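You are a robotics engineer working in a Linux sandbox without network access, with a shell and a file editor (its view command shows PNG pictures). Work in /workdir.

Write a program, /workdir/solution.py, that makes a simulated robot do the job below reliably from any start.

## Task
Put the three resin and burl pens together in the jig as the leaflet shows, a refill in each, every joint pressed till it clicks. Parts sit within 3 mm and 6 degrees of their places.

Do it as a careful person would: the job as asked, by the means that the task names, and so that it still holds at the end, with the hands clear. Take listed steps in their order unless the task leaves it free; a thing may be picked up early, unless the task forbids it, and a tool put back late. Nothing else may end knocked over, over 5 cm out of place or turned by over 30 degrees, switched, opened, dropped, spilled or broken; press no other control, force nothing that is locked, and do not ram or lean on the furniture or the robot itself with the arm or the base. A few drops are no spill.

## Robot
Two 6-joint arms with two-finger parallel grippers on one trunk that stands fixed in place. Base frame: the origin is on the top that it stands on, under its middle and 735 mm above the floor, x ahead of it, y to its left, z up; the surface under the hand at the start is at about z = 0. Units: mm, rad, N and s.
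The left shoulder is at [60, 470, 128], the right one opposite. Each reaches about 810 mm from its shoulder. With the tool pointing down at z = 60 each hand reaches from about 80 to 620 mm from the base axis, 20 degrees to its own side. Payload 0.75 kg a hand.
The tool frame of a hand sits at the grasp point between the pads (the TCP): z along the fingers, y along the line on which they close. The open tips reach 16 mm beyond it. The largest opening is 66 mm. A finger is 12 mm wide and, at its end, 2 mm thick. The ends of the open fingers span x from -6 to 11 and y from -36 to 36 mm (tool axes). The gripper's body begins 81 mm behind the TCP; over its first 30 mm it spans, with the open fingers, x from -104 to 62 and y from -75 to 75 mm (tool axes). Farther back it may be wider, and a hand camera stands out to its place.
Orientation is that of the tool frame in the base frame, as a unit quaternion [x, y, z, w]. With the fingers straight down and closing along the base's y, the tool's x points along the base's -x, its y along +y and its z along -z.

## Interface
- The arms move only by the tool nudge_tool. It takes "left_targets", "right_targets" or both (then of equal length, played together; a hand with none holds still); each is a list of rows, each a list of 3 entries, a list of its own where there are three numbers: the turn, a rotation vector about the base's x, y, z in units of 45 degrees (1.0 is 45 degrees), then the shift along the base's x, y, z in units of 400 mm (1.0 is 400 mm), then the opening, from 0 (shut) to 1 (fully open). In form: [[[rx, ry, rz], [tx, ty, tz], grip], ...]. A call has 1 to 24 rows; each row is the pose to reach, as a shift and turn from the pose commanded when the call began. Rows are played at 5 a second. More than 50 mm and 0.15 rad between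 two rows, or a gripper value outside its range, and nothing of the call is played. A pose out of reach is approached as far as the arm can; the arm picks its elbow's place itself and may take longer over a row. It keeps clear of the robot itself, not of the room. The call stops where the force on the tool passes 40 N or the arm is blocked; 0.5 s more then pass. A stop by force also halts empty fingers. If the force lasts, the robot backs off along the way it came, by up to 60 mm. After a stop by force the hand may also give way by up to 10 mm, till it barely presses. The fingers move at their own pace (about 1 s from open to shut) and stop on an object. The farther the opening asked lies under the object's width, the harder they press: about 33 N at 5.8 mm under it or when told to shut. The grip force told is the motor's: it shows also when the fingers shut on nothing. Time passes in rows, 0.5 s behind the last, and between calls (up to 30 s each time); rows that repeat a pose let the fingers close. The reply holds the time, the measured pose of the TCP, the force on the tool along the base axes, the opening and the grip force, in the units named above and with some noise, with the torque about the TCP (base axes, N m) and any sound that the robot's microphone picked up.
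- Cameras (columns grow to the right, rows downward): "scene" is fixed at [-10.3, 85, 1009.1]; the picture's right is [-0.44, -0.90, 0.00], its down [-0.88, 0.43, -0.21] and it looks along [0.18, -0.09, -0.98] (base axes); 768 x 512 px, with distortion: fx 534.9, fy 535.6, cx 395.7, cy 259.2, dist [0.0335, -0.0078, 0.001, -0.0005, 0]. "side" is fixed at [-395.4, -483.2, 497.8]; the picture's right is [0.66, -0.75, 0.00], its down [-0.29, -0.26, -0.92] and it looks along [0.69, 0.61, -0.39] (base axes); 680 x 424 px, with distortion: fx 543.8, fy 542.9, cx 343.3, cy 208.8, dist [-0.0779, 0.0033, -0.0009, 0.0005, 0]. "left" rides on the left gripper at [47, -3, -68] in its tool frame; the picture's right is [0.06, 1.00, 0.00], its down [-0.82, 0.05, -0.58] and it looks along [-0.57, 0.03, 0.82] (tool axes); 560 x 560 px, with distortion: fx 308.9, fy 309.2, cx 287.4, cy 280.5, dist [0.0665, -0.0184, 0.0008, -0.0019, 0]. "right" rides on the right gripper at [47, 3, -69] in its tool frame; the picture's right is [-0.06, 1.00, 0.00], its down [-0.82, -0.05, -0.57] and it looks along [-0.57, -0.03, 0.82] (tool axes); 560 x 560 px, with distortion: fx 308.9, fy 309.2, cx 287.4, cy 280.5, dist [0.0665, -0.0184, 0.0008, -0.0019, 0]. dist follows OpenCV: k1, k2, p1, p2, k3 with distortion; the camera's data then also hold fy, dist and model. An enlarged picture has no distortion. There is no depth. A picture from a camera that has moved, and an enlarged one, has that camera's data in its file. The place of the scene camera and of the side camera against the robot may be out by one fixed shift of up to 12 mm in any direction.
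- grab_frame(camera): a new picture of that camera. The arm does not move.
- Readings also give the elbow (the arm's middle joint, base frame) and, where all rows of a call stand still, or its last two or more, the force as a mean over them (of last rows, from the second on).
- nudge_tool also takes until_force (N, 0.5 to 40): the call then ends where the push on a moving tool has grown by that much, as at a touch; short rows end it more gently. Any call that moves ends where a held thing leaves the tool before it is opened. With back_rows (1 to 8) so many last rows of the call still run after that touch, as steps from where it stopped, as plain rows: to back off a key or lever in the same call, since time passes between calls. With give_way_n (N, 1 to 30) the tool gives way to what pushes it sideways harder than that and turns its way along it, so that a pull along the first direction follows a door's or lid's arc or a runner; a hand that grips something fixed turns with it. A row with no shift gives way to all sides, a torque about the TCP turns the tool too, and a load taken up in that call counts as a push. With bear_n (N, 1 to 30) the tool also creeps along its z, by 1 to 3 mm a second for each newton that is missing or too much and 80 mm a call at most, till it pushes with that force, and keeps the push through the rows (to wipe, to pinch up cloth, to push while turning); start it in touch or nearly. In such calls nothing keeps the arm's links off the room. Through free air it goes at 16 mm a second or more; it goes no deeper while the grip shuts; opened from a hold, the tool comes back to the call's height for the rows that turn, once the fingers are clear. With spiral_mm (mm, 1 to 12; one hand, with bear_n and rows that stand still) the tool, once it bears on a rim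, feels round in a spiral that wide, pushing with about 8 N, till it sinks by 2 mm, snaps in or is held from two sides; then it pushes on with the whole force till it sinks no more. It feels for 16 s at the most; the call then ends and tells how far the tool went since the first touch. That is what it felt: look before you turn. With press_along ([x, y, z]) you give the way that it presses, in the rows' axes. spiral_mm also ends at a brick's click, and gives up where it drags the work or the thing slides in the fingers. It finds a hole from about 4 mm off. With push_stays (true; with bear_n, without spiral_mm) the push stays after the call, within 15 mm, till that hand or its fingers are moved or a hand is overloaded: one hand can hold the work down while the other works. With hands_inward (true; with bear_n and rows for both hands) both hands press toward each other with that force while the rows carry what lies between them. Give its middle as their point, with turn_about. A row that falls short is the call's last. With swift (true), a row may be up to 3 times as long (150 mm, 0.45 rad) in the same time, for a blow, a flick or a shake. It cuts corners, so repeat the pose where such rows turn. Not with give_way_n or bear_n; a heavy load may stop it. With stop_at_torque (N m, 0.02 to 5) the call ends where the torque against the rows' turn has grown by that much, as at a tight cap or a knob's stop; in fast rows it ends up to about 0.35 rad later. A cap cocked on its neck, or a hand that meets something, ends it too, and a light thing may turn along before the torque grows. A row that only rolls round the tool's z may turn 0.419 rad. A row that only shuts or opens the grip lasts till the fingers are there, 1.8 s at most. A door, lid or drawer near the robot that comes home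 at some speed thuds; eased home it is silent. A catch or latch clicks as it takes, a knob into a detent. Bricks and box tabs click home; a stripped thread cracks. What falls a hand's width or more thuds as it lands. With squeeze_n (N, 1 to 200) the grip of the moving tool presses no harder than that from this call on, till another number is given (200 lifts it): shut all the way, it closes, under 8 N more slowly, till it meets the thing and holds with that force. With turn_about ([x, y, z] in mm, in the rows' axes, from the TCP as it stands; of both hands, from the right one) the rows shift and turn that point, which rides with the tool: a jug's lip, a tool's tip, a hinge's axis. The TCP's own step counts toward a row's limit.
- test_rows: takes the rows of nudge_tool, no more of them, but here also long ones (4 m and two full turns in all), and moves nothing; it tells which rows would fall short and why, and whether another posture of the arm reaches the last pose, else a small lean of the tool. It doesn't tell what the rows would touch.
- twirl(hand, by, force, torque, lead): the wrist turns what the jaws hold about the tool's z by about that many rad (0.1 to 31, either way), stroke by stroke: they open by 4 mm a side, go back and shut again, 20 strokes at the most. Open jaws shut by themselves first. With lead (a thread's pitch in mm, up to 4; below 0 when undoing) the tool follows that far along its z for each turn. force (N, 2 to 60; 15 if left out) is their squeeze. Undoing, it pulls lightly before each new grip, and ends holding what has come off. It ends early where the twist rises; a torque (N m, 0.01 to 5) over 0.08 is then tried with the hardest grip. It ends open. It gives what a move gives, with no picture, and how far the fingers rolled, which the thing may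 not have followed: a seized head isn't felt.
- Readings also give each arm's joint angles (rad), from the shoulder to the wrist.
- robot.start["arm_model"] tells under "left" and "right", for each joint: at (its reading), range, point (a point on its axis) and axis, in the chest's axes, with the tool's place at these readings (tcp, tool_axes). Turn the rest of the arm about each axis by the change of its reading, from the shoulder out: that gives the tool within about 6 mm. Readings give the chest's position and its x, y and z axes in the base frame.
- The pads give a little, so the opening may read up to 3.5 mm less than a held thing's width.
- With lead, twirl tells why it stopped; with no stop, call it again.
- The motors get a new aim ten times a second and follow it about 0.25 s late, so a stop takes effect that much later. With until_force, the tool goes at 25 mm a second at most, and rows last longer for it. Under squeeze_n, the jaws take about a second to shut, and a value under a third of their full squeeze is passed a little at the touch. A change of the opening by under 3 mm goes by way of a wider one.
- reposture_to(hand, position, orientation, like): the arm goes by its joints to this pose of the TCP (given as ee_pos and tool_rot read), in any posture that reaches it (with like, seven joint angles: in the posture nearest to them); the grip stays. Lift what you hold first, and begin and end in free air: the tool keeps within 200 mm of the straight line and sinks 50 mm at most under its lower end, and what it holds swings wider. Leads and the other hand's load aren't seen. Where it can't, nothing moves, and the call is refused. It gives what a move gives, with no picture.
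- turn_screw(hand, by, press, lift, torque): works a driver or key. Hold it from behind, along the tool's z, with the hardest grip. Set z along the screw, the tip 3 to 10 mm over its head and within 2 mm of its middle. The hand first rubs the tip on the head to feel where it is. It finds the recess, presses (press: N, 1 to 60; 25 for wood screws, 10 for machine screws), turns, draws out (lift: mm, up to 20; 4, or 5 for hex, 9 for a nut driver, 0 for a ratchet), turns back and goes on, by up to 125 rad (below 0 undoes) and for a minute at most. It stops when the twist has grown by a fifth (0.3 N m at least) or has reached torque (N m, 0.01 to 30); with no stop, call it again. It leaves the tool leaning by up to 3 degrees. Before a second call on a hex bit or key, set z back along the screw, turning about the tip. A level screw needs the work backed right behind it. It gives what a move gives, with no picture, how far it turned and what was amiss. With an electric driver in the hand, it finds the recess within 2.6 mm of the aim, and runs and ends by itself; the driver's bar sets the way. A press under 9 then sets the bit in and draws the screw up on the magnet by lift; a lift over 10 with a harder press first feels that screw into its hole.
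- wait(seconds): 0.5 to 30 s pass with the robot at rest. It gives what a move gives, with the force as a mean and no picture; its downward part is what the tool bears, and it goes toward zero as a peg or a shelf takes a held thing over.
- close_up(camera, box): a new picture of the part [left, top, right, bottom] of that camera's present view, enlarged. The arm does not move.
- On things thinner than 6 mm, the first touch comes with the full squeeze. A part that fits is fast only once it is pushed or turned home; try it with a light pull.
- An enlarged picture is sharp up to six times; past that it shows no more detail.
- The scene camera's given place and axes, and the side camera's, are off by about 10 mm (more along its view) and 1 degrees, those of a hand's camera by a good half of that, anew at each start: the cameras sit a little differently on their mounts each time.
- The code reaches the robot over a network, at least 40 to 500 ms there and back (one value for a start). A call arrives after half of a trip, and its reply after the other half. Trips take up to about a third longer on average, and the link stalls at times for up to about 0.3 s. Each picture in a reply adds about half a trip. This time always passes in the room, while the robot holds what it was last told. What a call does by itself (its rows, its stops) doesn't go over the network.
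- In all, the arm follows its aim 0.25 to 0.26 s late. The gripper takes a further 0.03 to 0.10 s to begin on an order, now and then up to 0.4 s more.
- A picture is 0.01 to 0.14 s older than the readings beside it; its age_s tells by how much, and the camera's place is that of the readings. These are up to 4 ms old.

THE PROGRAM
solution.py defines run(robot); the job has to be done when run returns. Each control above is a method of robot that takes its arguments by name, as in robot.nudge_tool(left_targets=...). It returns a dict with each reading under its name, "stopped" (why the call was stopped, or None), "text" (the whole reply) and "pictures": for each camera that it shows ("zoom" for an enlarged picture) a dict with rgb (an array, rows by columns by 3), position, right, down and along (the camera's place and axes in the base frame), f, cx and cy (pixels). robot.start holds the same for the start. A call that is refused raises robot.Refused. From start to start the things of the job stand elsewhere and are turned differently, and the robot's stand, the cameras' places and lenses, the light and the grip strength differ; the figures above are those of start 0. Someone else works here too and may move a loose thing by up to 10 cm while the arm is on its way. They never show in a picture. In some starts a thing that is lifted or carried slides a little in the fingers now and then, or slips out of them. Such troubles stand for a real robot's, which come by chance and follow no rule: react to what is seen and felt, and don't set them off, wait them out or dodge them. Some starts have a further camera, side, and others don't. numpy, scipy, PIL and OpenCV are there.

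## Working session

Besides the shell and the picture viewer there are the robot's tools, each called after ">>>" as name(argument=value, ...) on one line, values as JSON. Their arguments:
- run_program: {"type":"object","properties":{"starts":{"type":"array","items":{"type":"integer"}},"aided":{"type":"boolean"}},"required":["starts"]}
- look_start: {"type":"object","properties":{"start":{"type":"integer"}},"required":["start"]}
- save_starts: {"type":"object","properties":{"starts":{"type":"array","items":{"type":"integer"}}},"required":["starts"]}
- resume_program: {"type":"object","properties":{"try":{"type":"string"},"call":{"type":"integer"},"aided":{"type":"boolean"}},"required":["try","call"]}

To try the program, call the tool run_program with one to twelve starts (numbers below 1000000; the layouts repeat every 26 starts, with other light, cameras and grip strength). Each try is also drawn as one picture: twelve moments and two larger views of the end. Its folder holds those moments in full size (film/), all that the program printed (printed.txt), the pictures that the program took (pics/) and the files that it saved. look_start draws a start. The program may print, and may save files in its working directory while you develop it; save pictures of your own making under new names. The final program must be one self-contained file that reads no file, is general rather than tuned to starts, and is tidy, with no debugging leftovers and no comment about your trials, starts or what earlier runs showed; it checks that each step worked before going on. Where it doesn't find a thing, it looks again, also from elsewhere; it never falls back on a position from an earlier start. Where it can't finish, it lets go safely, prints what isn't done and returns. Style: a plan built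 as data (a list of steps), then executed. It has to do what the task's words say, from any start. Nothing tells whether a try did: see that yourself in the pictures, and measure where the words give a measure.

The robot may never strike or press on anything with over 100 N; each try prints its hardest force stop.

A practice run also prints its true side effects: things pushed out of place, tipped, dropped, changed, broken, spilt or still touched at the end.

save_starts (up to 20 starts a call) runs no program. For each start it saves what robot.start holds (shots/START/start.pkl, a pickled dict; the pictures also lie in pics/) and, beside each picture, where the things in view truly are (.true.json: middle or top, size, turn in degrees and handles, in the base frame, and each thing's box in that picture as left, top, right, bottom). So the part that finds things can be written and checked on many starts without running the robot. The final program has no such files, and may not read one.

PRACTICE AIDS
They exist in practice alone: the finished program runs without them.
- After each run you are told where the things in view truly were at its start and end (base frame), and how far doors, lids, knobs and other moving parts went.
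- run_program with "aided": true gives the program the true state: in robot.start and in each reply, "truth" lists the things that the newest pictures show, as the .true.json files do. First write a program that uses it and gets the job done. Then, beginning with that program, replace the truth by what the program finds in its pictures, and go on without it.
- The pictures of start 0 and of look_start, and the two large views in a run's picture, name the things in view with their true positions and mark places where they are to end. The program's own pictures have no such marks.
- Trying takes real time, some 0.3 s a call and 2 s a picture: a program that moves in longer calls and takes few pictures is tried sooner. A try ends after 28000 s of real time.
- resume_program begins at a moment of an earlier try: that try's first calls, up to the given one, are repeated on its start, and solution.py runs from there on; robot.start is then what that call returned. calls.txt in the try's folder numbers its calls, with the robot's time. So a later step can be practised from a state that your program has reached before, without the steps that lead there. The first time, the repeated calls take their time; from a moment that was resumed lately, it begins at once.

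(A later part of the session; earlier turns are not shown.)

```bash
cd /workdir && wc -l src/*.py && cat src/k_seek.py && cat src/m_run.py
```

```text
   121 src/a_geometry.py
   229 src/b_picture.py
   138 src/c_board.py
   140 src/d_kinematics.py
    30 src/e_fingers.py
   149 src/f_shapes.py
   279 src/g_arm.py
   185 src/h_sight.py
   104 src/i_space.py
   335 src/j_bench.py
   185 src/k_plan.py
    53 src/k_seek.py
   390 src/l_work.py
    53 src/m_run.py
  2391 total
# ------------------------------------------------------------------------------------ seeking

class Finder:
    """Looks for a part that has gone missing."""

    def __init__(self, bench, part, pen):
        self.bench, self.part, self.kind, self.pen = bench, part, part.kind, pen

    def find(self):
        bench, part = self.bench, self.part
        if part.last is not None:
            beside_pen = np.linalg.norm((part.last - bench.upright(self.kind, self.pen))[:2, 3]) < 25
            if self.in_pen(0, bench.arms) if beside_pen else self.where_it_was():
                return
        part.racked = False
        if self.kind.resin:
            bench.sweep([part], (0, 0, 0) if part.last is None else part.last[:3, 3])
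        if part.pose is None:
            raise Trouble("it is nowhere in sight")

    def where_it_was(self):
        """Look at its last place once more, from the side."""
        bench, part = self.bench, self.part
        if part.last[2, 3] > (self.kind.rack[2] if part.racked else BOARD_TOP + self.kind.shape.radius) + 5:
            return False
        part.pose = part.last
        arm, _ = bench.view(part.middle, 190, 45 - 90 * (part.middle[1] > 0), bench.arms, sight=BEFORE, tilt=24)
        try:
            bench.confirm(part, arm, 3)
        except Trouble:
            return False
        return True

    def in_pen(self, heading, arms):
        """Look whether it is in its pen, at whatever height."""
        bench, part, kind = self.bench, self.part, self.kind
        below = [other for other in bench.pen(self.pen) if other is not part and other.kind is not REFILL]
        part.pose, part.fitted, part.racked = bench.upright(kind, self.pen), True, False
        span = [carry(part.pose, UP * height) for height in (kind.entry - 40, kind.shape.length + kind.entry / 2)]
        arm, _ = bench.view(np.mean(span, axis=0), 190, heading, arms, sight=BEFORE, tilt=36)
        picture = arm.close_up(np.vstack([point + 12 * np.vstack([np.eye(3), -np.eye(3)]) for point in span]))
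        if below:
            bench.measure(below[-1], picture, 1.5)
        seat = advanced(below[-1].pose, kind.seat - below[-1].kind.seat) if below else part.pose
        seat = frame_along(seat[:3, 3], seat[:3, 2], bench.jig[:3, 0])
        for height in range(0, 70, 5) if kind is REFILL else range(0, int(kind.tight) + 1, 4):
            part.pose = advanced(seat, height)
            if (kind is not REFILL or is_blue(picture, part.pose)) and bench.measure(part, picture, 1.5):
                return True
        part.pose, part.fitted = None, False
        return False


# ------------------------------------------------------------------------------------ the plan

# The leaflet's steps, each for all three pens, and then a last look at each pen.
PLAN = ([(Fitter.fit, kind, pen) for kind in (NIB, LONG, BAND, REFILL, SHORT, CAP) for pen in PENS]
        + [(Fitter.check, CAP, pen) for pen in PENS])
ATTEMPTS = 6


def attempted(action, robot):
    """Do something; returns the trouble that it ran into, or None."""
    try:
        action()
    except (Trouble, robot.Refused) as trouble:
        return trouble
    return None


def perform(bench, action, kind, pen):
    """Carry out a step of the plan, with fresh attempts after troubles.  Returns the last trouble."""
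    for attempt in range(1, ATTEMPTS + 1):
        fitter = Fitter(bench, kind, pen)
        note("checkpoint", bench, str(fitter.part) + " " + action.__name__)  # DEV
        trouble = attempted(lambda: (action if fitter.part.fitted else Fitter.fit)(fitter), bench.robot)
        if trouble is None:
            break
        print("TROUBLE", fitter.part, trouble)  # DEV
        note("checkpoint", bench, "trouble")  # DEV
        attempted(fitter.recover, bench.robot)
        if bench.held and attempt % 3 == 0:
            attempted(fitter.set_aside, bench.robot)
    return trouble


def work(bench):
    """Go through the plan; a pen whose step fails is left as it is.  Returns what is not done."""
    undone = {}
    for action, kind, pen in PLAN:
        if "STATE" in globals() and action is Fitter.fit and bench.part(kind, pen).fitted and bench.held is not bench.part(kind, pen): continue  # DEV
        if pen not in undone:
            trouble = "a hand is full" if bench.held not in (None, bench.part(kind, pen)) else perform(bench, action, kind, pen)
            if trouble:
                undone[pen] = f"the {pen} pen, from its {kind.name} on ({trouble})"
                return list(undone.values())  # DEV
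    return list(undone.values())


def run(robot):
    bench = Bench(robot)
    trouble = attempted(bench.survey, robot)
    undone = [f"all three pens ({trouble})"] if trouble else work(bench)
    for arm in bench.arms:
        attempted(lambda: bench.park(arm), robot)
    print("Not done: " + "; ".join(undone) + "." if undone else "All three pens are done.")
```

```bash
cd /workdir && cat src/l_work.py
```

```text
# ------------------------------------------------------------------------------------ the work

PRESSES = (3, 6, 9, 12, 14, 16, 18, 20, 23, 26, 29)   # N
HARD = 18   # from this force on, a part may slide in the fingers
# Where a mouth is felt for: along the camera's view, in which it judges worst, and across it.
PROBES = ((0, 0), (0, 0), (0.7, 0), (-0.7, 0), (0, 0), (0, 0.7), (0, -0.7), (1.5, 0), (-1.5, 0), (0, 0))


class Handler:
    """Takes a part up and puts it down."""

    def __init__(self, bench, kind, pen):
        self.bench, self.kind, self.pen, self.part = bench, kind, pen, bench.part(kind, pen)

    @property
    def arm(self):
        return self.bench.active

    def points(self):
        """Points on the held part."""
        return carry(self.arm.tool @ self.bench.hold, self.kind.shape.hull)

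    def fetch(self):
        """Get the part into a hand, in a hold that suits its seat."""
        planner = Planner(self.bench, self.part, self.pen)
        grip = planner.direct(self.part)
        if grip is None:
            grip, rest = planner.relay()
            self.take(grip)
            self.lift()
            self.put_down(rest)
            grip = Planner(self.bench, self.part, self.pen).direct(self.part)
        self.take(grip)
        self.lift()

    def take(self, grip):
        """Look at the part, reach round it and shut the fingers."""
        def tool():
            return tool_for(part.pose, grip.hold, grip.roll)

        if grip is None:
            raise Trouble("there is no way to take it")
        bench, arm, part = self.bench, grip.arm, self.part
        note("take", str(part), arm.side, getattr(grip, "what", None), "roll", grip.roll, "cost", round(grip.cost, 2))  # DEV
        part.tried += (tool(),)
        arm.grip(grip.opening)
        bench.view(part.middle, 190, heading_of(tool()), [arm], sight=BEFORE, tilt=10)
        bench.confirm(part, arm, 2)
        bench.travel(arm, advanced(tool(), -HOVER))
        bench.confirm(part, arm, 1.2)
        arm.line(advanced(tool(), -3), 3)
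        arm.line(tool(), 1)
        if not arm.settle(tool(), aside=0.9) and np.linalg.norm((arm.tool - tool())[:3, 3]) > 3:
            raise Trouble("the hand does not get there")
        hold = inverse(arm.tool) @ rolled(part.pose, grip.roll)
        pinch = carry(inverse(hold), PINCH)[2]
        arm.grip(0)
        note("width", arm.width, "hold error", step_between(grip.hold, hold)[3:])  # DEV
        if not -4.5 < arm.width - 2 * self.kind.shape.radius_at(pinch) < 2 or arm.width < 2:
            raise Trouble("the grip missed")
        bench.held, bench.holder = part, arm
        bench.hold = shifted(hold, (0, -carry(hold, UP * pinch)[1], 0))

    def lift(self):
        part, way = self.part, self.part.pose[:3, 2] if self.part.racked else UP
        self.arm.line(shifted(self.arm.tool, way * rise(part)), 2.5, free=False)
        part.racked = False

    def let_go(self):
        """Open the fingers round the held part, which stays where it is, and draw the hand back."""
        bench, arm = self.bench, self.arm
        if bench.held:
            self.part.pose = arm.tool @ bench.hold
        arm.grip(2 * self.kind.shape.radius + RELEASE)
        bench.held = bench.holder = None
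        arm.line(advanced(arm.tool, -HOVER), 3)
        arm.command = None

    def recover(self):
        """See what the hand still holds, and get it clear of the work."""
        bench, arm = self.bench, self.arm
        if bench.held:
            arm.grip(0)
            if arm.width < 2:
                self.part.pose, self.part.racked = arm.tool @ bench.hold, False
                self.part.lose()
                bench.held = bench.holder = None
        if bench.held and not self.part.fitted:
            arm.line(shifted(arm.tool, UP * 35), 3, free=False)
        elif arm not in bench.parked:
            self.let_go()

    def set_aside(self):
        """Lower the held part to a free spot, as flat as the hand can, and let it go there."""
        bench, arm = self.bench, self.arm
        tool = Planner(bench, self.part, self.pen).spare_place(arm, bench.hold)
        bench.travel(arm, shifted(tool, UP * 20))
        arm.line(tool, 2, free=False)
        self.let_go()
        self.part.lose()

    def put_down(self, rest):
        """Put the held part down on a rest, from which it can be taken in another hold."""
        bench, arm = self.bench, self.arm
        bench.view(rest.frame[:3, 3], 190, heading_of(tool_for(rest.frame, bench.hold, rest.roll)), [arm], sight=ASIDE)
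        bench.measure_hold(arm.close_up(self.points()), 2.5)
        tool = tool_for(rest.frame, bench.hold, rest.roll)
        bench.travel(arm, shifted(tool, UP * 20))
        arm.line(shifted(tool, UP * 3), 2)
        arm.inch(arm.lift_step(tool[2, 3] - 1.5 - arm.tool[2, 3]))
        self.let_go()
        self.part.pose = rest.frame


class Fitter(Handler):
    """Puts a part into its seat."""

    def __init__(self, bench, kind, pen):
        super().__init__(bench, kind, pen)
        below = [part for part in bench.pen(pen) if part is not self.part and part.kind is not REFILL]
        self.base = below[-1] if below else None
        self.joints = sum(part.kind.tight > 0 for part in (*below, self.part))
        self.roll = 0

    @property
    def upright(self):
        return self.bench.upright(self.kind, self.pen)

    @property
    def seat(self):
        """Where the part belongs in its pen, as that leans now."""
        frame = advanced(self.base.pose, self.kind.seat - self.base.kind.seat) if self.base else self.upright
        return frame_along(frame[:3, 3], frame[:3, 2], self.bench.jig[:3, 0])

    @property
    def end(self):
        """The part's lower end, in the tool's frame."""
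        return self.bench.hold[:3, 3]

    def tool(self, seat, height):
        return tool_for(advanced(seat, height), self.bench.hold, self.roll)

    def offset(self, seat):
        """Where the part's lower end is, as seen from a seat."""
        return carry(inverse(seat), carry(self.arm.tool, self.end))

    def clicked(self):
        return self.bench.clicks_in(self.pen, self.joints) == self.joints

    def measure_hold(self, slip):
        """Measure the hold with the part in its pen."""
        self.bench.measure_hold(self.arm.close_up(self.points()), slip, self.kind.sunk)

    def fit(self):
        """Do what is still to be done for the part, from wherever it is."""
        if self.part.pose is None:
            Finder(self.bench, self.part, self.pen).find()
        if not self.part.fitted:
            if not self.bench.held:
                self.fetch()
                note("checkpoint", self.bench, str(self.part) + " held")  # DEV
            self.insert()
        if self.kind is REFILL:
            self.let_sink()
        else:
            self.secure()

    def insert(self):
        self.approach()
        for mouth in sorted({self.kind.entry, self.kind.tight} - {0}, reverse=True):
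            for probe in PROBES:
                self.aim(mouth, probe)
                if self.press() if mouth == self.kind.tight else self.enter():
                    break
                self.raise_to(mouth + 5)
            else:
                raise Trouble("it does not go in")
        self.part.fitted = True

    def raise_to(self, height):
        for _ in range(3):
            if self.offset(self.seat)[2] < height - 2:
                self.arm.inch(self.arm.lift_step(height + 1 - self.offset(self.seat)[2]))

    def choose_roll(self):
        obstacles = self.bench.obstacles(but=self.bench.pen(self.pen))
        cost, self.roll = best_roll(self.arm, self.part, self.seat, self.bench.hold, obstacles)
        note("put", "roll", self.roll, "cost", round(cost, 2))  # DEV
        return cost < math.inf

    def approach(self):
        """Look at the jig, the pen and the held part, and go over the seat."""
        bench, arm = self.bench, self.arm
        self.choose_roll()
        _, picture = bench.view(carry(self.seat, UP * self.kind.entry), 230 if self.kind is REFILL else 190,
                                heading_of(self.tool(self.seat, 0)), [arm], sight=ASIDE, tilt=12)
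        if not bench.measure_hold(arm.close_up(self.points()), 2.5):
            raise Trouble("it sits badly in the fingers")
        bench.screen(picture, bench.jig[:3, 3])
        if not bench.find_jig(picture) and not self.base:
            raise Trouble("the jig is not where it was")
        if self.base and not bench.measure(self.base, arm.close_up(self.base.surface()), 1.5):
            raise Trouble("its pen is not as it was")
        if not self.choose_roll():
            raise Trouble("it sits badly in the fingers")
        self.part.tried += (self.tool(self.seat, 0),)
        tilt = 180 - lean(bench.hold)
        bench.travel(arm, self.tool(self.seat, self.kind.entry + np.interp(tilt, (10, 45), (24, 12))))

    def look(self, wander, floor=-99.0):
        """Measure the held part and the pen under it in one picture.  Tells whether the pen showed."""
        bench = self.bench
        mouth = self.base.surface() if self.base else carry(self.seat, UP * self.kind.entry) + 12 * np.eye(3)
        picture = self.arm.close_up(np.vstack([self.points(), mouth]))
        if not bench.measure_hold(picture, 0.6 * wander, floor):
            raise Trouble("it slid in the fingers")
        return not self.base or bench.measure(self.base, picture, wander)

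    def aim(self, mouth, probe):
        """Bring the part's lower end to where the shoulder's swing will take it into a mouth of the pen."""
        def tool(height):
            swing = arm.slopes(arm.q, self.end)[:, 1]
            # Round the refill, the short barrel can bring a toppled pen back upright.
            righting = kind is SHORT and mouth == kind.tight and tries < 2 and lean(self.seat) > 1.2
            return shifted(self.tool(self.upright if righting else self.seat, mouth),
                           aside + height * swing / swing[2])

        arm, kind = self.arm, self.kind
        aside = turn(UP * math.radians(heading_of(arm.tool))) @ (probe[0] - 0.7 * (kind is REFILL), probe[1], 0)
        if kind is CAP and mouth == kind.entry:
            aside = aside - 1.5 * rolled(self.seat, self.roll)[:3, 0]   # so that the clip passes the barrel's top
        leeway = 0.6 if mouth == kind.tight or kind is REFILL else 1.2
        for tries in range(5):
            if not self.look(0.5 if tries else 1.0) and tries:
                raise Trouble("its pen is not as it was")
            height = self.offset(self.seat)[2] - mouth
            miss = np.linalg.norm(carry(arm.tool, self.end) - carry(tool(height), self.end))
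            askew = lean(inverse(self.upright) @ arm.tool @ self.bench.hold) > 1.3 + 0.4 * tries
            note("aim", round(miss, 1), round(height, 1), "askew" * askew)  # DEV
            if miss < leeway + 0.12 * tries and 1 < height < 6.5 and not askew:
                break
            if height > 11 or askew:
                upright = self.tool(self.upright, mouth)
                arm.line(shifted(upright, carry(tool(8), self.end) - carry(upright, self.end)), 2)
            arm.settle(tool(4), self.end, 1.0 if height > 11 else leeway, 2.2)

    def sink(self, mouth, depth):
        """Lower the part into a mouth in steps too short to push hard.  Returns how deep it got."""
        def deep():
            return mouth - self.offset(self.seat)[2]

        stalls = 0
        while deep() < depth and stalls < (3 if deep() > 2 else 2 if deep() < -1 else 1):
            before = max(deep(), 0)
            self.arm.inch(self.arm.lift_step(deep() - min(before + 7, depth + 4) - 2 * stalls))
            note("dip", self.offset(self.seat) - UP * mouth)  # DEV
            stalls = stalls + 1 if deep() < before + 1.5 else 0
        return deep()

    def enter(self):
        """Lower the part where it goes without force.  Tells whether it went in."""
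        arm, kind = self.arm, self.kind
        if self.sink(kind.entry, 6) < 4.2:
            return False
        if kind is REFILL:
            self.look(1.0, floor=15)
            if np.linalg.norm(self.offset(self.seat)[:2]) > 3.5:
                return False
            arm.line(self.tool(self.seat if lean(self.seat) < 1 else self.upright, kind.entry - 20), 2, free=False)
        if kind is NIB:
            arm.line(self.tool(self.upright, 2), 2, free=False)
        return True

    def press(self, least=0):
        """Push the part along the pen with more and more force, and with so many newtons at least.

        Tells whether it went in.
        """
        arm, kind, extra = self.arm, self.kind, np.zeros(6)
        aimed, above = arm.tool, self.offset(self.seat)[2]

        def bear(force):
            height = self.offset(self.seat)[2]
            if height > kind.tight - 3:
                goal, axis = shifted(aimed, self.seat[:3, 2] * (height - above)), self.seat[:3, 2]
            else:
                goal, axis = self.tool(self.upright, height), UP
            miss = arm.bear(goal, self.end, -force * axis, extra)
            note("bear", force, self.offset(self.upright), np.degrees((arm.tool @ self.bench.hold)[:2, 2]), miss * 1e3, arm.width)  # DEV
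            extra[:] = extra + 0.3 * miss if force > 5 else 0

        if self.sink(kind.tight, 0.1) < -2.5:
            return False
        for force in PRESSES:
            if force == HARD:
                self.measure_hold(1.5)
            height = self.offset(self.seat)[2]
            if height < -7 or (force > 9 and height > kind.tight - 2):
                break
            bear(force)
            if self.clicked() and force >= least:
                for eased in (force + 2, force, 3, 0):
                    bear(eased)
                if self.clicked():
                    return True
        extra[:] = 0
        bear(0)
        return self.clicked() or self.offset(self.seat)[2] < kind.tight - 3

    def retake(self):
        """Take hold of the part where it is in its pen."""
        grip = Planner(self.bench, self.part, self.pen).direct(self.part)
        self.take(grip)
        self.roll = grip.roll
        if self.kind is CAP:
            self.choose_roll()

    def let_sink(self):
        """Let the refill slide down the pen, and see that it gets to the bottom."""
        bench, part = self.bench, self.part
        if not bench.held and carry(inverse(self.seat), part.pose[:3, 3])[2] > 3:
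            self.retake()
            self.arm.inch(self.arm.lift_step(5))
        if bench.held:
            self.let_go()
        if not Finder(bench, part, self.pen).in_pen(heading_of(self.arm.tool), [self.arm]):
            part.lose()
            raise Trouble("it is not in its pen")
        note("refill at", carry(inverse(self.seat), part.pose[:3, 3]))  # DEV
        if carry(inverse(self.seat), part.pose[:3, 3])[2] > 3:
            raise Trouble("it has not sunk")

    def gapes(self):
        """Whether the part stands too high.  The cap does so as soon as any joint is open."""
        return carry(inverse(self.upright), self.part.pose[:3, 3])[2] > (0.25 if self.kind is CAP else 3)

    def stands_well(self):
        """Whether the part stands straight enough: a cap for good, another one for the next step."""
        top = UP * self.kind.shape.length
        off = carry(inverse(self.upright), carry(self.part.pose, top)) - top
        twist = math.degrees(step_between(self.upright, self.part.pose)[2]) * (self.kind is CAP)
        note("stands", off, round(twist, 1))  # DEV
        return np.linalg.norm(off[:2]) < (2 if self.kind is CAP else 4) and abs(twist) < 4 and not self.gapes()

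    def straighten(self):
        """Stand the pen upright.  It is lifted a little for that, as its tip would stick and bend it."""
        def inch_to(height):
            arm.inch(arm.lift_step(height - self.offset(self.upright)[2]))

        arm = self.arm
        self.measure_hold(1.0)
        resting = -0.3 if self.clicked() else max(-0.3, self.offset(self.upright)[2])
        goal = self.tool(self.upright, resting + 1.8)
        inch_to(resting + 1.8)
        if np.linalg.norm(step_between(arm.tool, goal)[:3]) > math.radians(1.2):
            arm.line(shifted(goal, UP), 1.5, free=False)
        arm.settle(goal, self.end, aside=0.7 if self.kind is CAP else 1.2, upward=1.2)
        inch_to(resting)
        note("straight", self.offset(self.upright), np.degrees((arm.tool @ self.bench.hold)[:2, 2]))  # DEV

    def secure(self):
        """Let go with the joint fast and the pen upright; take hold again as long as either is amiss."""
        bench, part = self.bench, self.part
        for attempt in range(4):
            gaping = not bench.held and self.gapes()
            if not bench.held:
                self.retake()
            for tries in range(3):
                self.straighten()
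                if tries == 2 or not self.kind.tight or (self.clicked() and not gaping):
                    break
                gaping = not self.press(least=6)
            self.let_go()
            part.pose = rolled(self.upright, self.roll if self.kind is CAP else 0)
            bench.confirm(part, self.arm, 1.5)
            if self.clicked() and (self.stands_well() or attempt == 3):
                return
        raise Trouble("it has not clicked")

    def check(self):
        """Look at the finished pen from afar, and set it straight if it leans."""
        bench = self.bench
        _, picture = bench.view(self.part.middle, 170, 0, bench.arms, sight=BEFORE, tilt=12)
        bench.screen(picture, bench.jig[:3, 3])
        bench.find_jig(picture)
        bench.confirm(self.part, self.arm, 1.5)
        if not (self.stands_well() and self.clicked()):
            self.secure()
```

```bash
cd /workdir && cat src/j_bench.py
```

```text
# ------------------------------------------------------------------------------------ the bench

PENS = {"teal": "gold", "red": "silver", "purple": "black"}   # resin and metal, as in the leaflet
NO_LOAD = np.zeros((0, 3))
# Lines of sight in the tool's axes: between open fingers, before their tips, and past a load.
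BETWEEN, BEFORE, ASIDE = (-0.5, 0.0, 1.0), (-0.24, 0.0, 1.0), (-0.16, 0.3, 1.0)


class Bench:
    """What is known of the things on the bench, and the looking that keeps it true."""

    def __init__(self, robot):
        self.robot = robot
        self.arms = [Arm(robot, side) for side in ("left", "right")]
        self.parked = []
        self.jig = pose()
        self.leaflet = None
        self.stations = {}      # the y of each pen's hole in the jig
        self.parts = [Part(kind, colour) for kind in (LONG, SHORT) for colour in PENS]
        self.clicks = dict.fromkeys(PENS, 0)
        self.active = self.arms[0]
        self.held = None        # the part in a hand
        self.holder = None      # that hand's arm
        self.hold = None        # the part's pose in the tool's frame

    def placed(self, but=()):
        return [part for part in self.parts
                if part.pose is not None and part is not self.held and part not in but]

    def part(self, kind, pen):
        colour = pen if kind.resin or kind is REFILL else PENS[pen]
        return next(part for part in self.parts if part.kind is kind and part.colour == colour)

    def upright(self, kind, pen):
        """Where a part belongs, with its pen standing straight."""
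        return self.jig @ pose((HOLE_X, self.stations[pen], kind.seat))

    def pen(self, pen):
        """The parts that are in a pen so far, from the lowest on."""
        return [part for part in (self.part(kind, pen) for kind in (NIB, LONG, BAND, REFILL, SHORT, CAP))
                if part.fitted]

    def clicks_in(self, pen, joints):
        """How many of a pen's joints are fast, counting for it what was heard since the last call."""
        for arm in self.arms:
            self.clicks[pen] = min(joints, self.clicks[pen] + arm.clicks)
            arm.clicks = 0
        return self.clicks[pen]

    def pen_at(self, point):
        """The parts of the pen that stands at a point."""
        return [part for part in self.placed() if part.fitted and np.linalg.norm((part.middle - point)[:2]) < 25]

    # Moving about

    def obstacles(self, but=()):
        blocks = [block((-900, -1500, -50), (900, 1500, 0))]
        blocks += [block(low, high) for low, high, _ in (BOARD, *RACKS)]
        blocks += [block(low, high, self.jig) for low, high, _ in JIG]
        blocks += [column(pose((x, y, 0)), radius, top) for x, y, radius, top in PEGS + POSTS]
        for part in self.placed(but):
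            blocks.append(column(part.pose, part.kind.shape.radius, part.kind.shape.length))
            if part.kind.shape.clip:
                blocks.append(block(*part.kind.shape.clip[:2], part.pose))
        for side in (1, -1):
            edge = max([CLUTTER_FROM] + [side * part.middle[1] + 25 for part in self.placed()])
            blocks.append(block((-130, side * (edge + 200) - 200, 0), (400, side * (edge + 200) + 200, CLUTTER_TOP)))
        if self.leaflet is None:
            blocks.append(block((0, -400, -150), (305, 400, 0), leaflet_pose(160, 0, 0)))
        else:
            blocks.append(block((0, -210, -150), (305, 210, 0), self.leaflet))
        stand = self.arms[0].calibration.origin()
        blocks += [column(stand, 56, 90), column(stand, 24, 700)]
        for arm in self.arms:
            foot = arm.calibration.origin() @ pose((*arm.linkage.shoulder[:2], 0))
            blocks += [column(foot, 105, 22), column(foot, 68, 150)]
        return Obstacles(blocks)

    def load(self, arm):
        if arm is not self.holder:
            return NO_LOAD
        return carry(self.hold, self.held.kind.shape.hull[::3])

    def travel(self, arm, tool):
        """Take an arm to a pose, with the other one out of the way."""
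        for other in self.arms:
            if other is not arm:
                self.park(other)
        goal = arm.angles(tool)
        if goal is None:
            raise Trouble(f"out of the {arm.side} arm's reach")
        self.active, self.parked = arm, [other for other in self.parked if other is not arm]
        arm.follow(route(arm, goal, self.obstacles(), self.load(arm)))

    def park(self, arm):
        if arm not in self.parked:
            goal = PARKED * (1 if arm.side == "left" else -1, 1, 1, 1, 1, 1)
            arm.follow(route(arm, goal, self.obstacles(), self.load(arm)))
            self.parked.append(arm)

    def vantage(self, point, distance, heading, arms, sight=BETWEEN, tilt=0):
        """An arm and a pose from which its camera sees a point, about along a heading."""
        obstacles, options = self.obstacles(), []
        for arm in arms:
            for swing in (0, 15, -15, 30, -30, 50, -50, 75, -75):
                for more in (0, 12, -12, 24, -24, 36):
                    for side in (1, -1):
                        tool = hand_pose((0, 0, 0), heading + swing, tilt + more)
                        seen = arm.calibration.mount()[:3, 3] + distance * unit(np.multiply(sight, (1, side, 1)))
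                        tool = shifted(tool, point - carry(tool, seen))
                        q = arm.angles(tool)
                        if q is not None and arm.linkage.slack(q) > 0.1:
                            options.append((abs(swing) + 1.5 * abs(more) + 10 * (arm in self.parked), arm, tool, q))
        for _, arm, tool, q in sorted(options, key=lambda option: option[0]):
            if obstacles.gaps(arm, q, arm.opening, self.load(arm)).min() > 15:
                return arm, tool
        raise Trouble("no place to look from")

    def view(self, point, distance, heading, arms, **options):
        """Go and look at a point.  Returns the arm and its picture."""
        arm, tool = self.vantage(np.asarray(point, float), distance, heading, arms, **options)
        self.travel(arm, tool)
        return arm, arm.look()

    # Looking

    def screen(self, picture, point, but=()):
        """Hide in the picture the known parts that are nearer to its camera than a point."""
        eye = picture.pose[:3, 3]
        surfaces = [part.surface() for part in self.placed(but)]
        if self.held and self.held not in but:
            surfaces.append(carry(self.holder.tool @ self.hold, self.held.kind.shape.hull))
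        for surface in surfaces:
            ahead = surface[carry(inverse(picture.pose), surface)[:, 2] > 12]
            if len(ahead) > 3 and np.linalg.norm(surface.mean(0) - eye) < np.linalg.norm(point - eye):
                picture.hide(picture.project(ahead), picture.focal[0] / 300)

    def find_bench(self):
        """Tell the arms roughly where the board is: by a fixed camera, else by their own."""
        def pictures():
            yield from (Picture(self.robot.start["pictures"][name]) for name in ("scene", "side")
                        if name in self.robot.start["pictures"])
            for arm in self.arms:
                arm.line(shifted(arm.tool, (-130, 0, 90)), 20)
            yield Picture(self.robot.grab_frame(camera="scene")["pictures"]["scene"])
            yield from (arm.picture() for arm in self.arms)

        for picture in pictures():
            board = find_board(picture)
            if board is not None:
                for arm in self.arms:
                    arm.calibration.base = inverse(board)
                return
        raise Trouble("the board is not in sight")

    def find_jig(self, picture, wander=2.0):
        """Measure the jig again, if the picture shows it; the pens go with it."""
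        yaws = np.arange(-3, 3.1) * 5 if wander > 10 else [0]
        match = locate(picture, jig_outline, self.jig, spread((0.15, 0.15, wander / 2), (wander, wander, 0.5)),
                       [rolled(self.jig, yaw) for yaw in yaws], worth=50)
        note("fit", picture, "jig", match.pose, match, np.degrees(match.pose[1, 0]).round(1))  # DEV
        if match.share < 0.45 or match.found < (60 if wander > 10 else 25):
            return False
        change = level(match.pose) @ inverse(self.jig)
        self.jig = level(match.pose)
        for part in self.parts:
            if part.fitted:
                part.pose = change @ part.pose
        return True

    def measure(self, part, picture, wander):
        """Measure a resting part again.  Tells whether it is still about where it was."""
        def trust(_, wander):
            twist = 4 if kind is CAP else 0.1
            if part.fitted and kind is REFILL:
                return spread((0.2, 0.2, twist), (0.4, 0.4, 2 * wander))
            if part.fitted:
                return spread((1.2 * wander, 1.2 * wander, twist), (0.8, 0.8, 0.4 * wander),
                              (0, 0, HOLE_FLOOR - kind.seat))
            if part.racked and kind is REFILL:
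                return spread((wander, wander, twist), (0.4, 0.4, 0.3), (0, 0, kind.rack[3] / 2))
            if part.racked:
                return spread((1.5, 1.5, twist), (wander, wander, 0.5))
            return rest_trust(kind, part.lying, wander)

        def likely(frame):
            return kind is not REFILL or is_blue(picture, frame)

        kind, pen = part.kind, self.pen_at(part.middle) if part.fitted else []
        floor = kind.sunk if part.fitted else kind.rack[3] if part.racked else -99.0
        self.screen(picture, part.middle, [part, *pen])
        match = match_part(picture, kind, floor, part.pose, trust, wander, likely=likely)
        note("fit", picture, str(part), match.pose, match, "moved", carry(match.pose, (0, 0, kind.shape.length)) - carry(part.pose, (0, 0, kind.shape.length)))  # DEV
        if match.share < 0.4 or match.found < 15 or not likely(match.pose):
            return False
        part.pose = match.pose
        for other in pen if kind is not REFILL else ():
            other.pose = advanced(match.pose, other.pose[2, 3] - match.pose[2, 3])
        return True

    def confirm(self, part, arm, wander):
        """Look closely at a part that is to be taken; it counts as missing if it is not there."""
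        before = part.middle
        picture = arm.close_up(part.surface())
        there = self.measure(part, picture, wander)
        if there and part.kind.resin and np.linalg.norm(part.middle - before) > 6:
            there = resin_overlap(picture, resin_mask(picture, part.colour), part.kind, part.pose) > 0.3
        if not there:
            part.lose()
            raise Trouble("it is not where it was")

    def measure_hold(self, picture, slip, floor=-99.0):
        """Measure how the held part sits in the fingers, if it may have slid by so many millimetres."""
        def trust(frame, slip):
            hold = inverse(tool) @ frame
            axes = frame_along((0, 0, 0), UP, np.cross(hold[1, :3], UP))[:3, :3]
            return spread((0.7, 2.5 * slip, 3 * slip if kind is CAP else 0.1), (0.6 * slip, 0.4, slip),
                          carry(inverse(hold), PINCH), axes)

        kind, tool = self.held.kind, self.holder.tool
        self.screen(picture, carry(tool, PINCH), [self.held, *self.pen_at(carry(tool, PINCH))])
        swung = [tool @ pose(PINCH, turn((0, angle, 0))) @ pose(UP * slid - PINCH) @ self.hold
                 for angle in np.radians(np.arange(-24, 25, 3)) for slid in (-4, 0, 4)]
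        match = match_part(picture, kind, floor, tool @ self.hold, trust, slip, swung)
        change = step_between(self.hold, inverse(tool) @ match.pose)  # DEV
        note("fit", picture, "held " + str(self.held), match.pose, match, "change", np.degrees(change[:3]), change[3:])  # DEV
        if match.share < 0.4 or match.found < (7 if kind is REFILL else 15):
            return False
        self.hold = inverse(tool) @ match.pose
        return True

    def survey(self):
        """Find the jig, the leaflet and every part, and tell their colours."""
        self.find_bench()
        slots = {(kind, y): pose((kind.rack[0], kind.rack[1] * y, kind.rack[2]))
                 for kind in (NIB, BAND, CAP, REFILL) for y in RACK_Y}
        racked = {slot: Part(slot[0], "", frame, racked=True) for slot, frame in slots.items()}
        self.parts += racked.values()
        colours = {key: [] for key in (*slots, *STATION_Y)}
        leaflets = []

        def study(picture):
            leaflets.append(find_leaflet(picture))
            best = max(leaflets, key=lambda match: match.found * match.share)
            if best.share > 0.5 and best.found > 70:
                self.leaflet = best.pose
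            jig_shows = self.find_jig(picture, 2.0 if any(colours[y] for y in STATION_Y) else 15.0)
            ring = 3 * turn(UP * math.pi / 4)[:, 0] * [(1, 1, 0), (1, -1, 0), (-1, 1, 0), (-1, -1, 0)]
            for key, found in colours.items():
                if key in slots:
                    found.append(colour_of(picture, carry(slots[key], key[0].shape.surface(
                        key[0].pinches[0] - 3, key[0].pinches[0] + 1) * (0.6, 0.6, 1))))
                elif jig_shows:
                    found.append(colour_of(picture, carry(self.jig, ring + (DOT_X, key, JIG_TOP))))
                found[:] = [colour for colour in found if colour is not None]
            return self.leaflet is not None and all(colours.values())

        self.sweep([part for part in self.parts if part.pose is None], (0, -400, 0), study)
        if not all(colours.values()):
            raise Trouble("the jig or a rack is not in sight")
        colour = {key: np.median(found, axis=0) for key, found in colours.items()}
        note("colours", {(key if key in STATION_Y else (key[0].name, key[1])): c.round() for key, c in colour.items()})  # DEV
        self.stations = dict(zip(PENS, max(permutations(STATION_Y), key=lambda order: sum(
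            min(0.1, tint(colour[y], resin)) for y, resin in zip(order, PENS)))))
        for kind in (NIB, BAND, CAP):
            gold = min(RACK_Y, key=lambda y: chroma(colour[kind, y])[1] - np.log(colour[kind, y].mean()) / 4)
            black, silver = sorted(set(RACK_Y) - {gold}, key=lambda y: colour[kind, y].mean())
            for y, metal in ((gold, "gold"), (silver, "silver"), (black, "black")):
                racked[kind, y].colour = metal
        for y, resin in zip(RACK_Y, PENS):
            racked[REFILL, y].colour = resin

    def sweep(self, missing, near, study=lambda picture: True):
        """Look over the work area, beginning near a point, until the missing parts are found."""
        doubt = {part: 0.0 for part in missing}
        rounds = [([(-10, y, 18) for y in (-330, -110, 110, 330)], 0),
                  ([(x, y, 18) for x in (-130, 90) for y in (-300, -100, 100, 300)], None),
                  ([(x, y, 18) for x in (-100, 100) for y in (-380, -200, 0, 200, 380)], 0)]
        for points, heading in rounds:
            for point in sorted(points, key=lambda point: np.linalg.norm(np.subtract(point, near))):
                try:
                    arm, picture = self.view(point, 330 if heading == 0 else 260,
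                                             -70 * np.sign(point[1]) if heading is None else heading, self.arms)
                except Trouble as trouble:
                    note("no view", point, trouble)  # DEV
                    continue
                if arm.calibrated:
                    studied = study(picture)
                    self.spot(arm, picture, doubt)
                    if studied and min(doubt.values(), default=1) > (0.72 if points is rounds[0][0] else 0.55):
                        return
        for part, score in doubt.items():
            if score < 0.45:
                part.pose = None

    def spot(self, arm, picture, scores):
        """Look closely at whatever in the picture may be one of the parts that are sought."""
        for colour in {part.colour for part in scores}:
            sought = [part for part in scores if part.colour == colour]
            known = [part for part in self.placed() if scores.get(part, 1) > 0.72]
            for pixel in self.candidates(picture, sought[0], known):
                if all(scores[part] > 0.72 for part in sought):
                    break
                point = picture.on_level(pixel, 30)[0]
                zoom = arm.close_up(point + 48 * np.vstack([np.eye(3), -np.eye(3)]))
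                self.screen(zoom, point, [part for part in self.parts if part not in known])
                kinds = (LONG, SHORT) if sought[0].kind.resin else {part.kind for part in sought}
                score, frame, kind = max(((*recognise(zoom, zoom.project(point), kind, colour), kind)
                                          for kind in kinds), key=lambda scored: scored[0])
                note("spot", colour, kind.name, round(score, 2), point, frame if frame is None else (Part(kind, colour, frame).middle, round(lean(frame))))  # DEV
                if frame is not None: zoom.entry["fits"].append((f"{colour} {kind.name}", frame)); zoom.entry["score"] = score  # DEV
                for part in sought:
                    if part.kind is kind and score > max(scores[part], 0.35):
                        scores[part], part.pose = score, frame

    def candidates(self, picture, part, known):
        """Pixels where something has a part's colour and is none of the known things."""
        mask = resin_mask(picture, part.colour)
        for other in known:
            if other.colour == part.colour and other.kind.resin:
                mask &= 1 - picture.patch(picture.project(other.surface()), 3)
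        for y in STATION_Y:
            dot = np.array([(DOT_X + dx, y + dy, JIG_TOP) for dx in (-6, 6) for dy in (-6, 6)])
            mask &= 1 - picture.patch(picture.project(carry(self.jig, dot)), 2)
        pixels = []
        for pixel in blobs(mask, 25):
            point = picture.on_level(pixel, 30)[0]
            printed = self.leaflet is not None and (carry(inverse(self.leaflet), point) * (1, 1, 1))[2] < 4 \
                and abs(carry(inverse(self.leaflet), point)[1]) < 205
            if (np.all((point[:2] > WORK_AREA[0]) & (point[:2] < WORK_AREA[1])) and not printed
                    and np.linalg.norm(point - picture.pose[:3, 3]) < 520):
                pixels.append(pixel)
        return pixels[:4]
```

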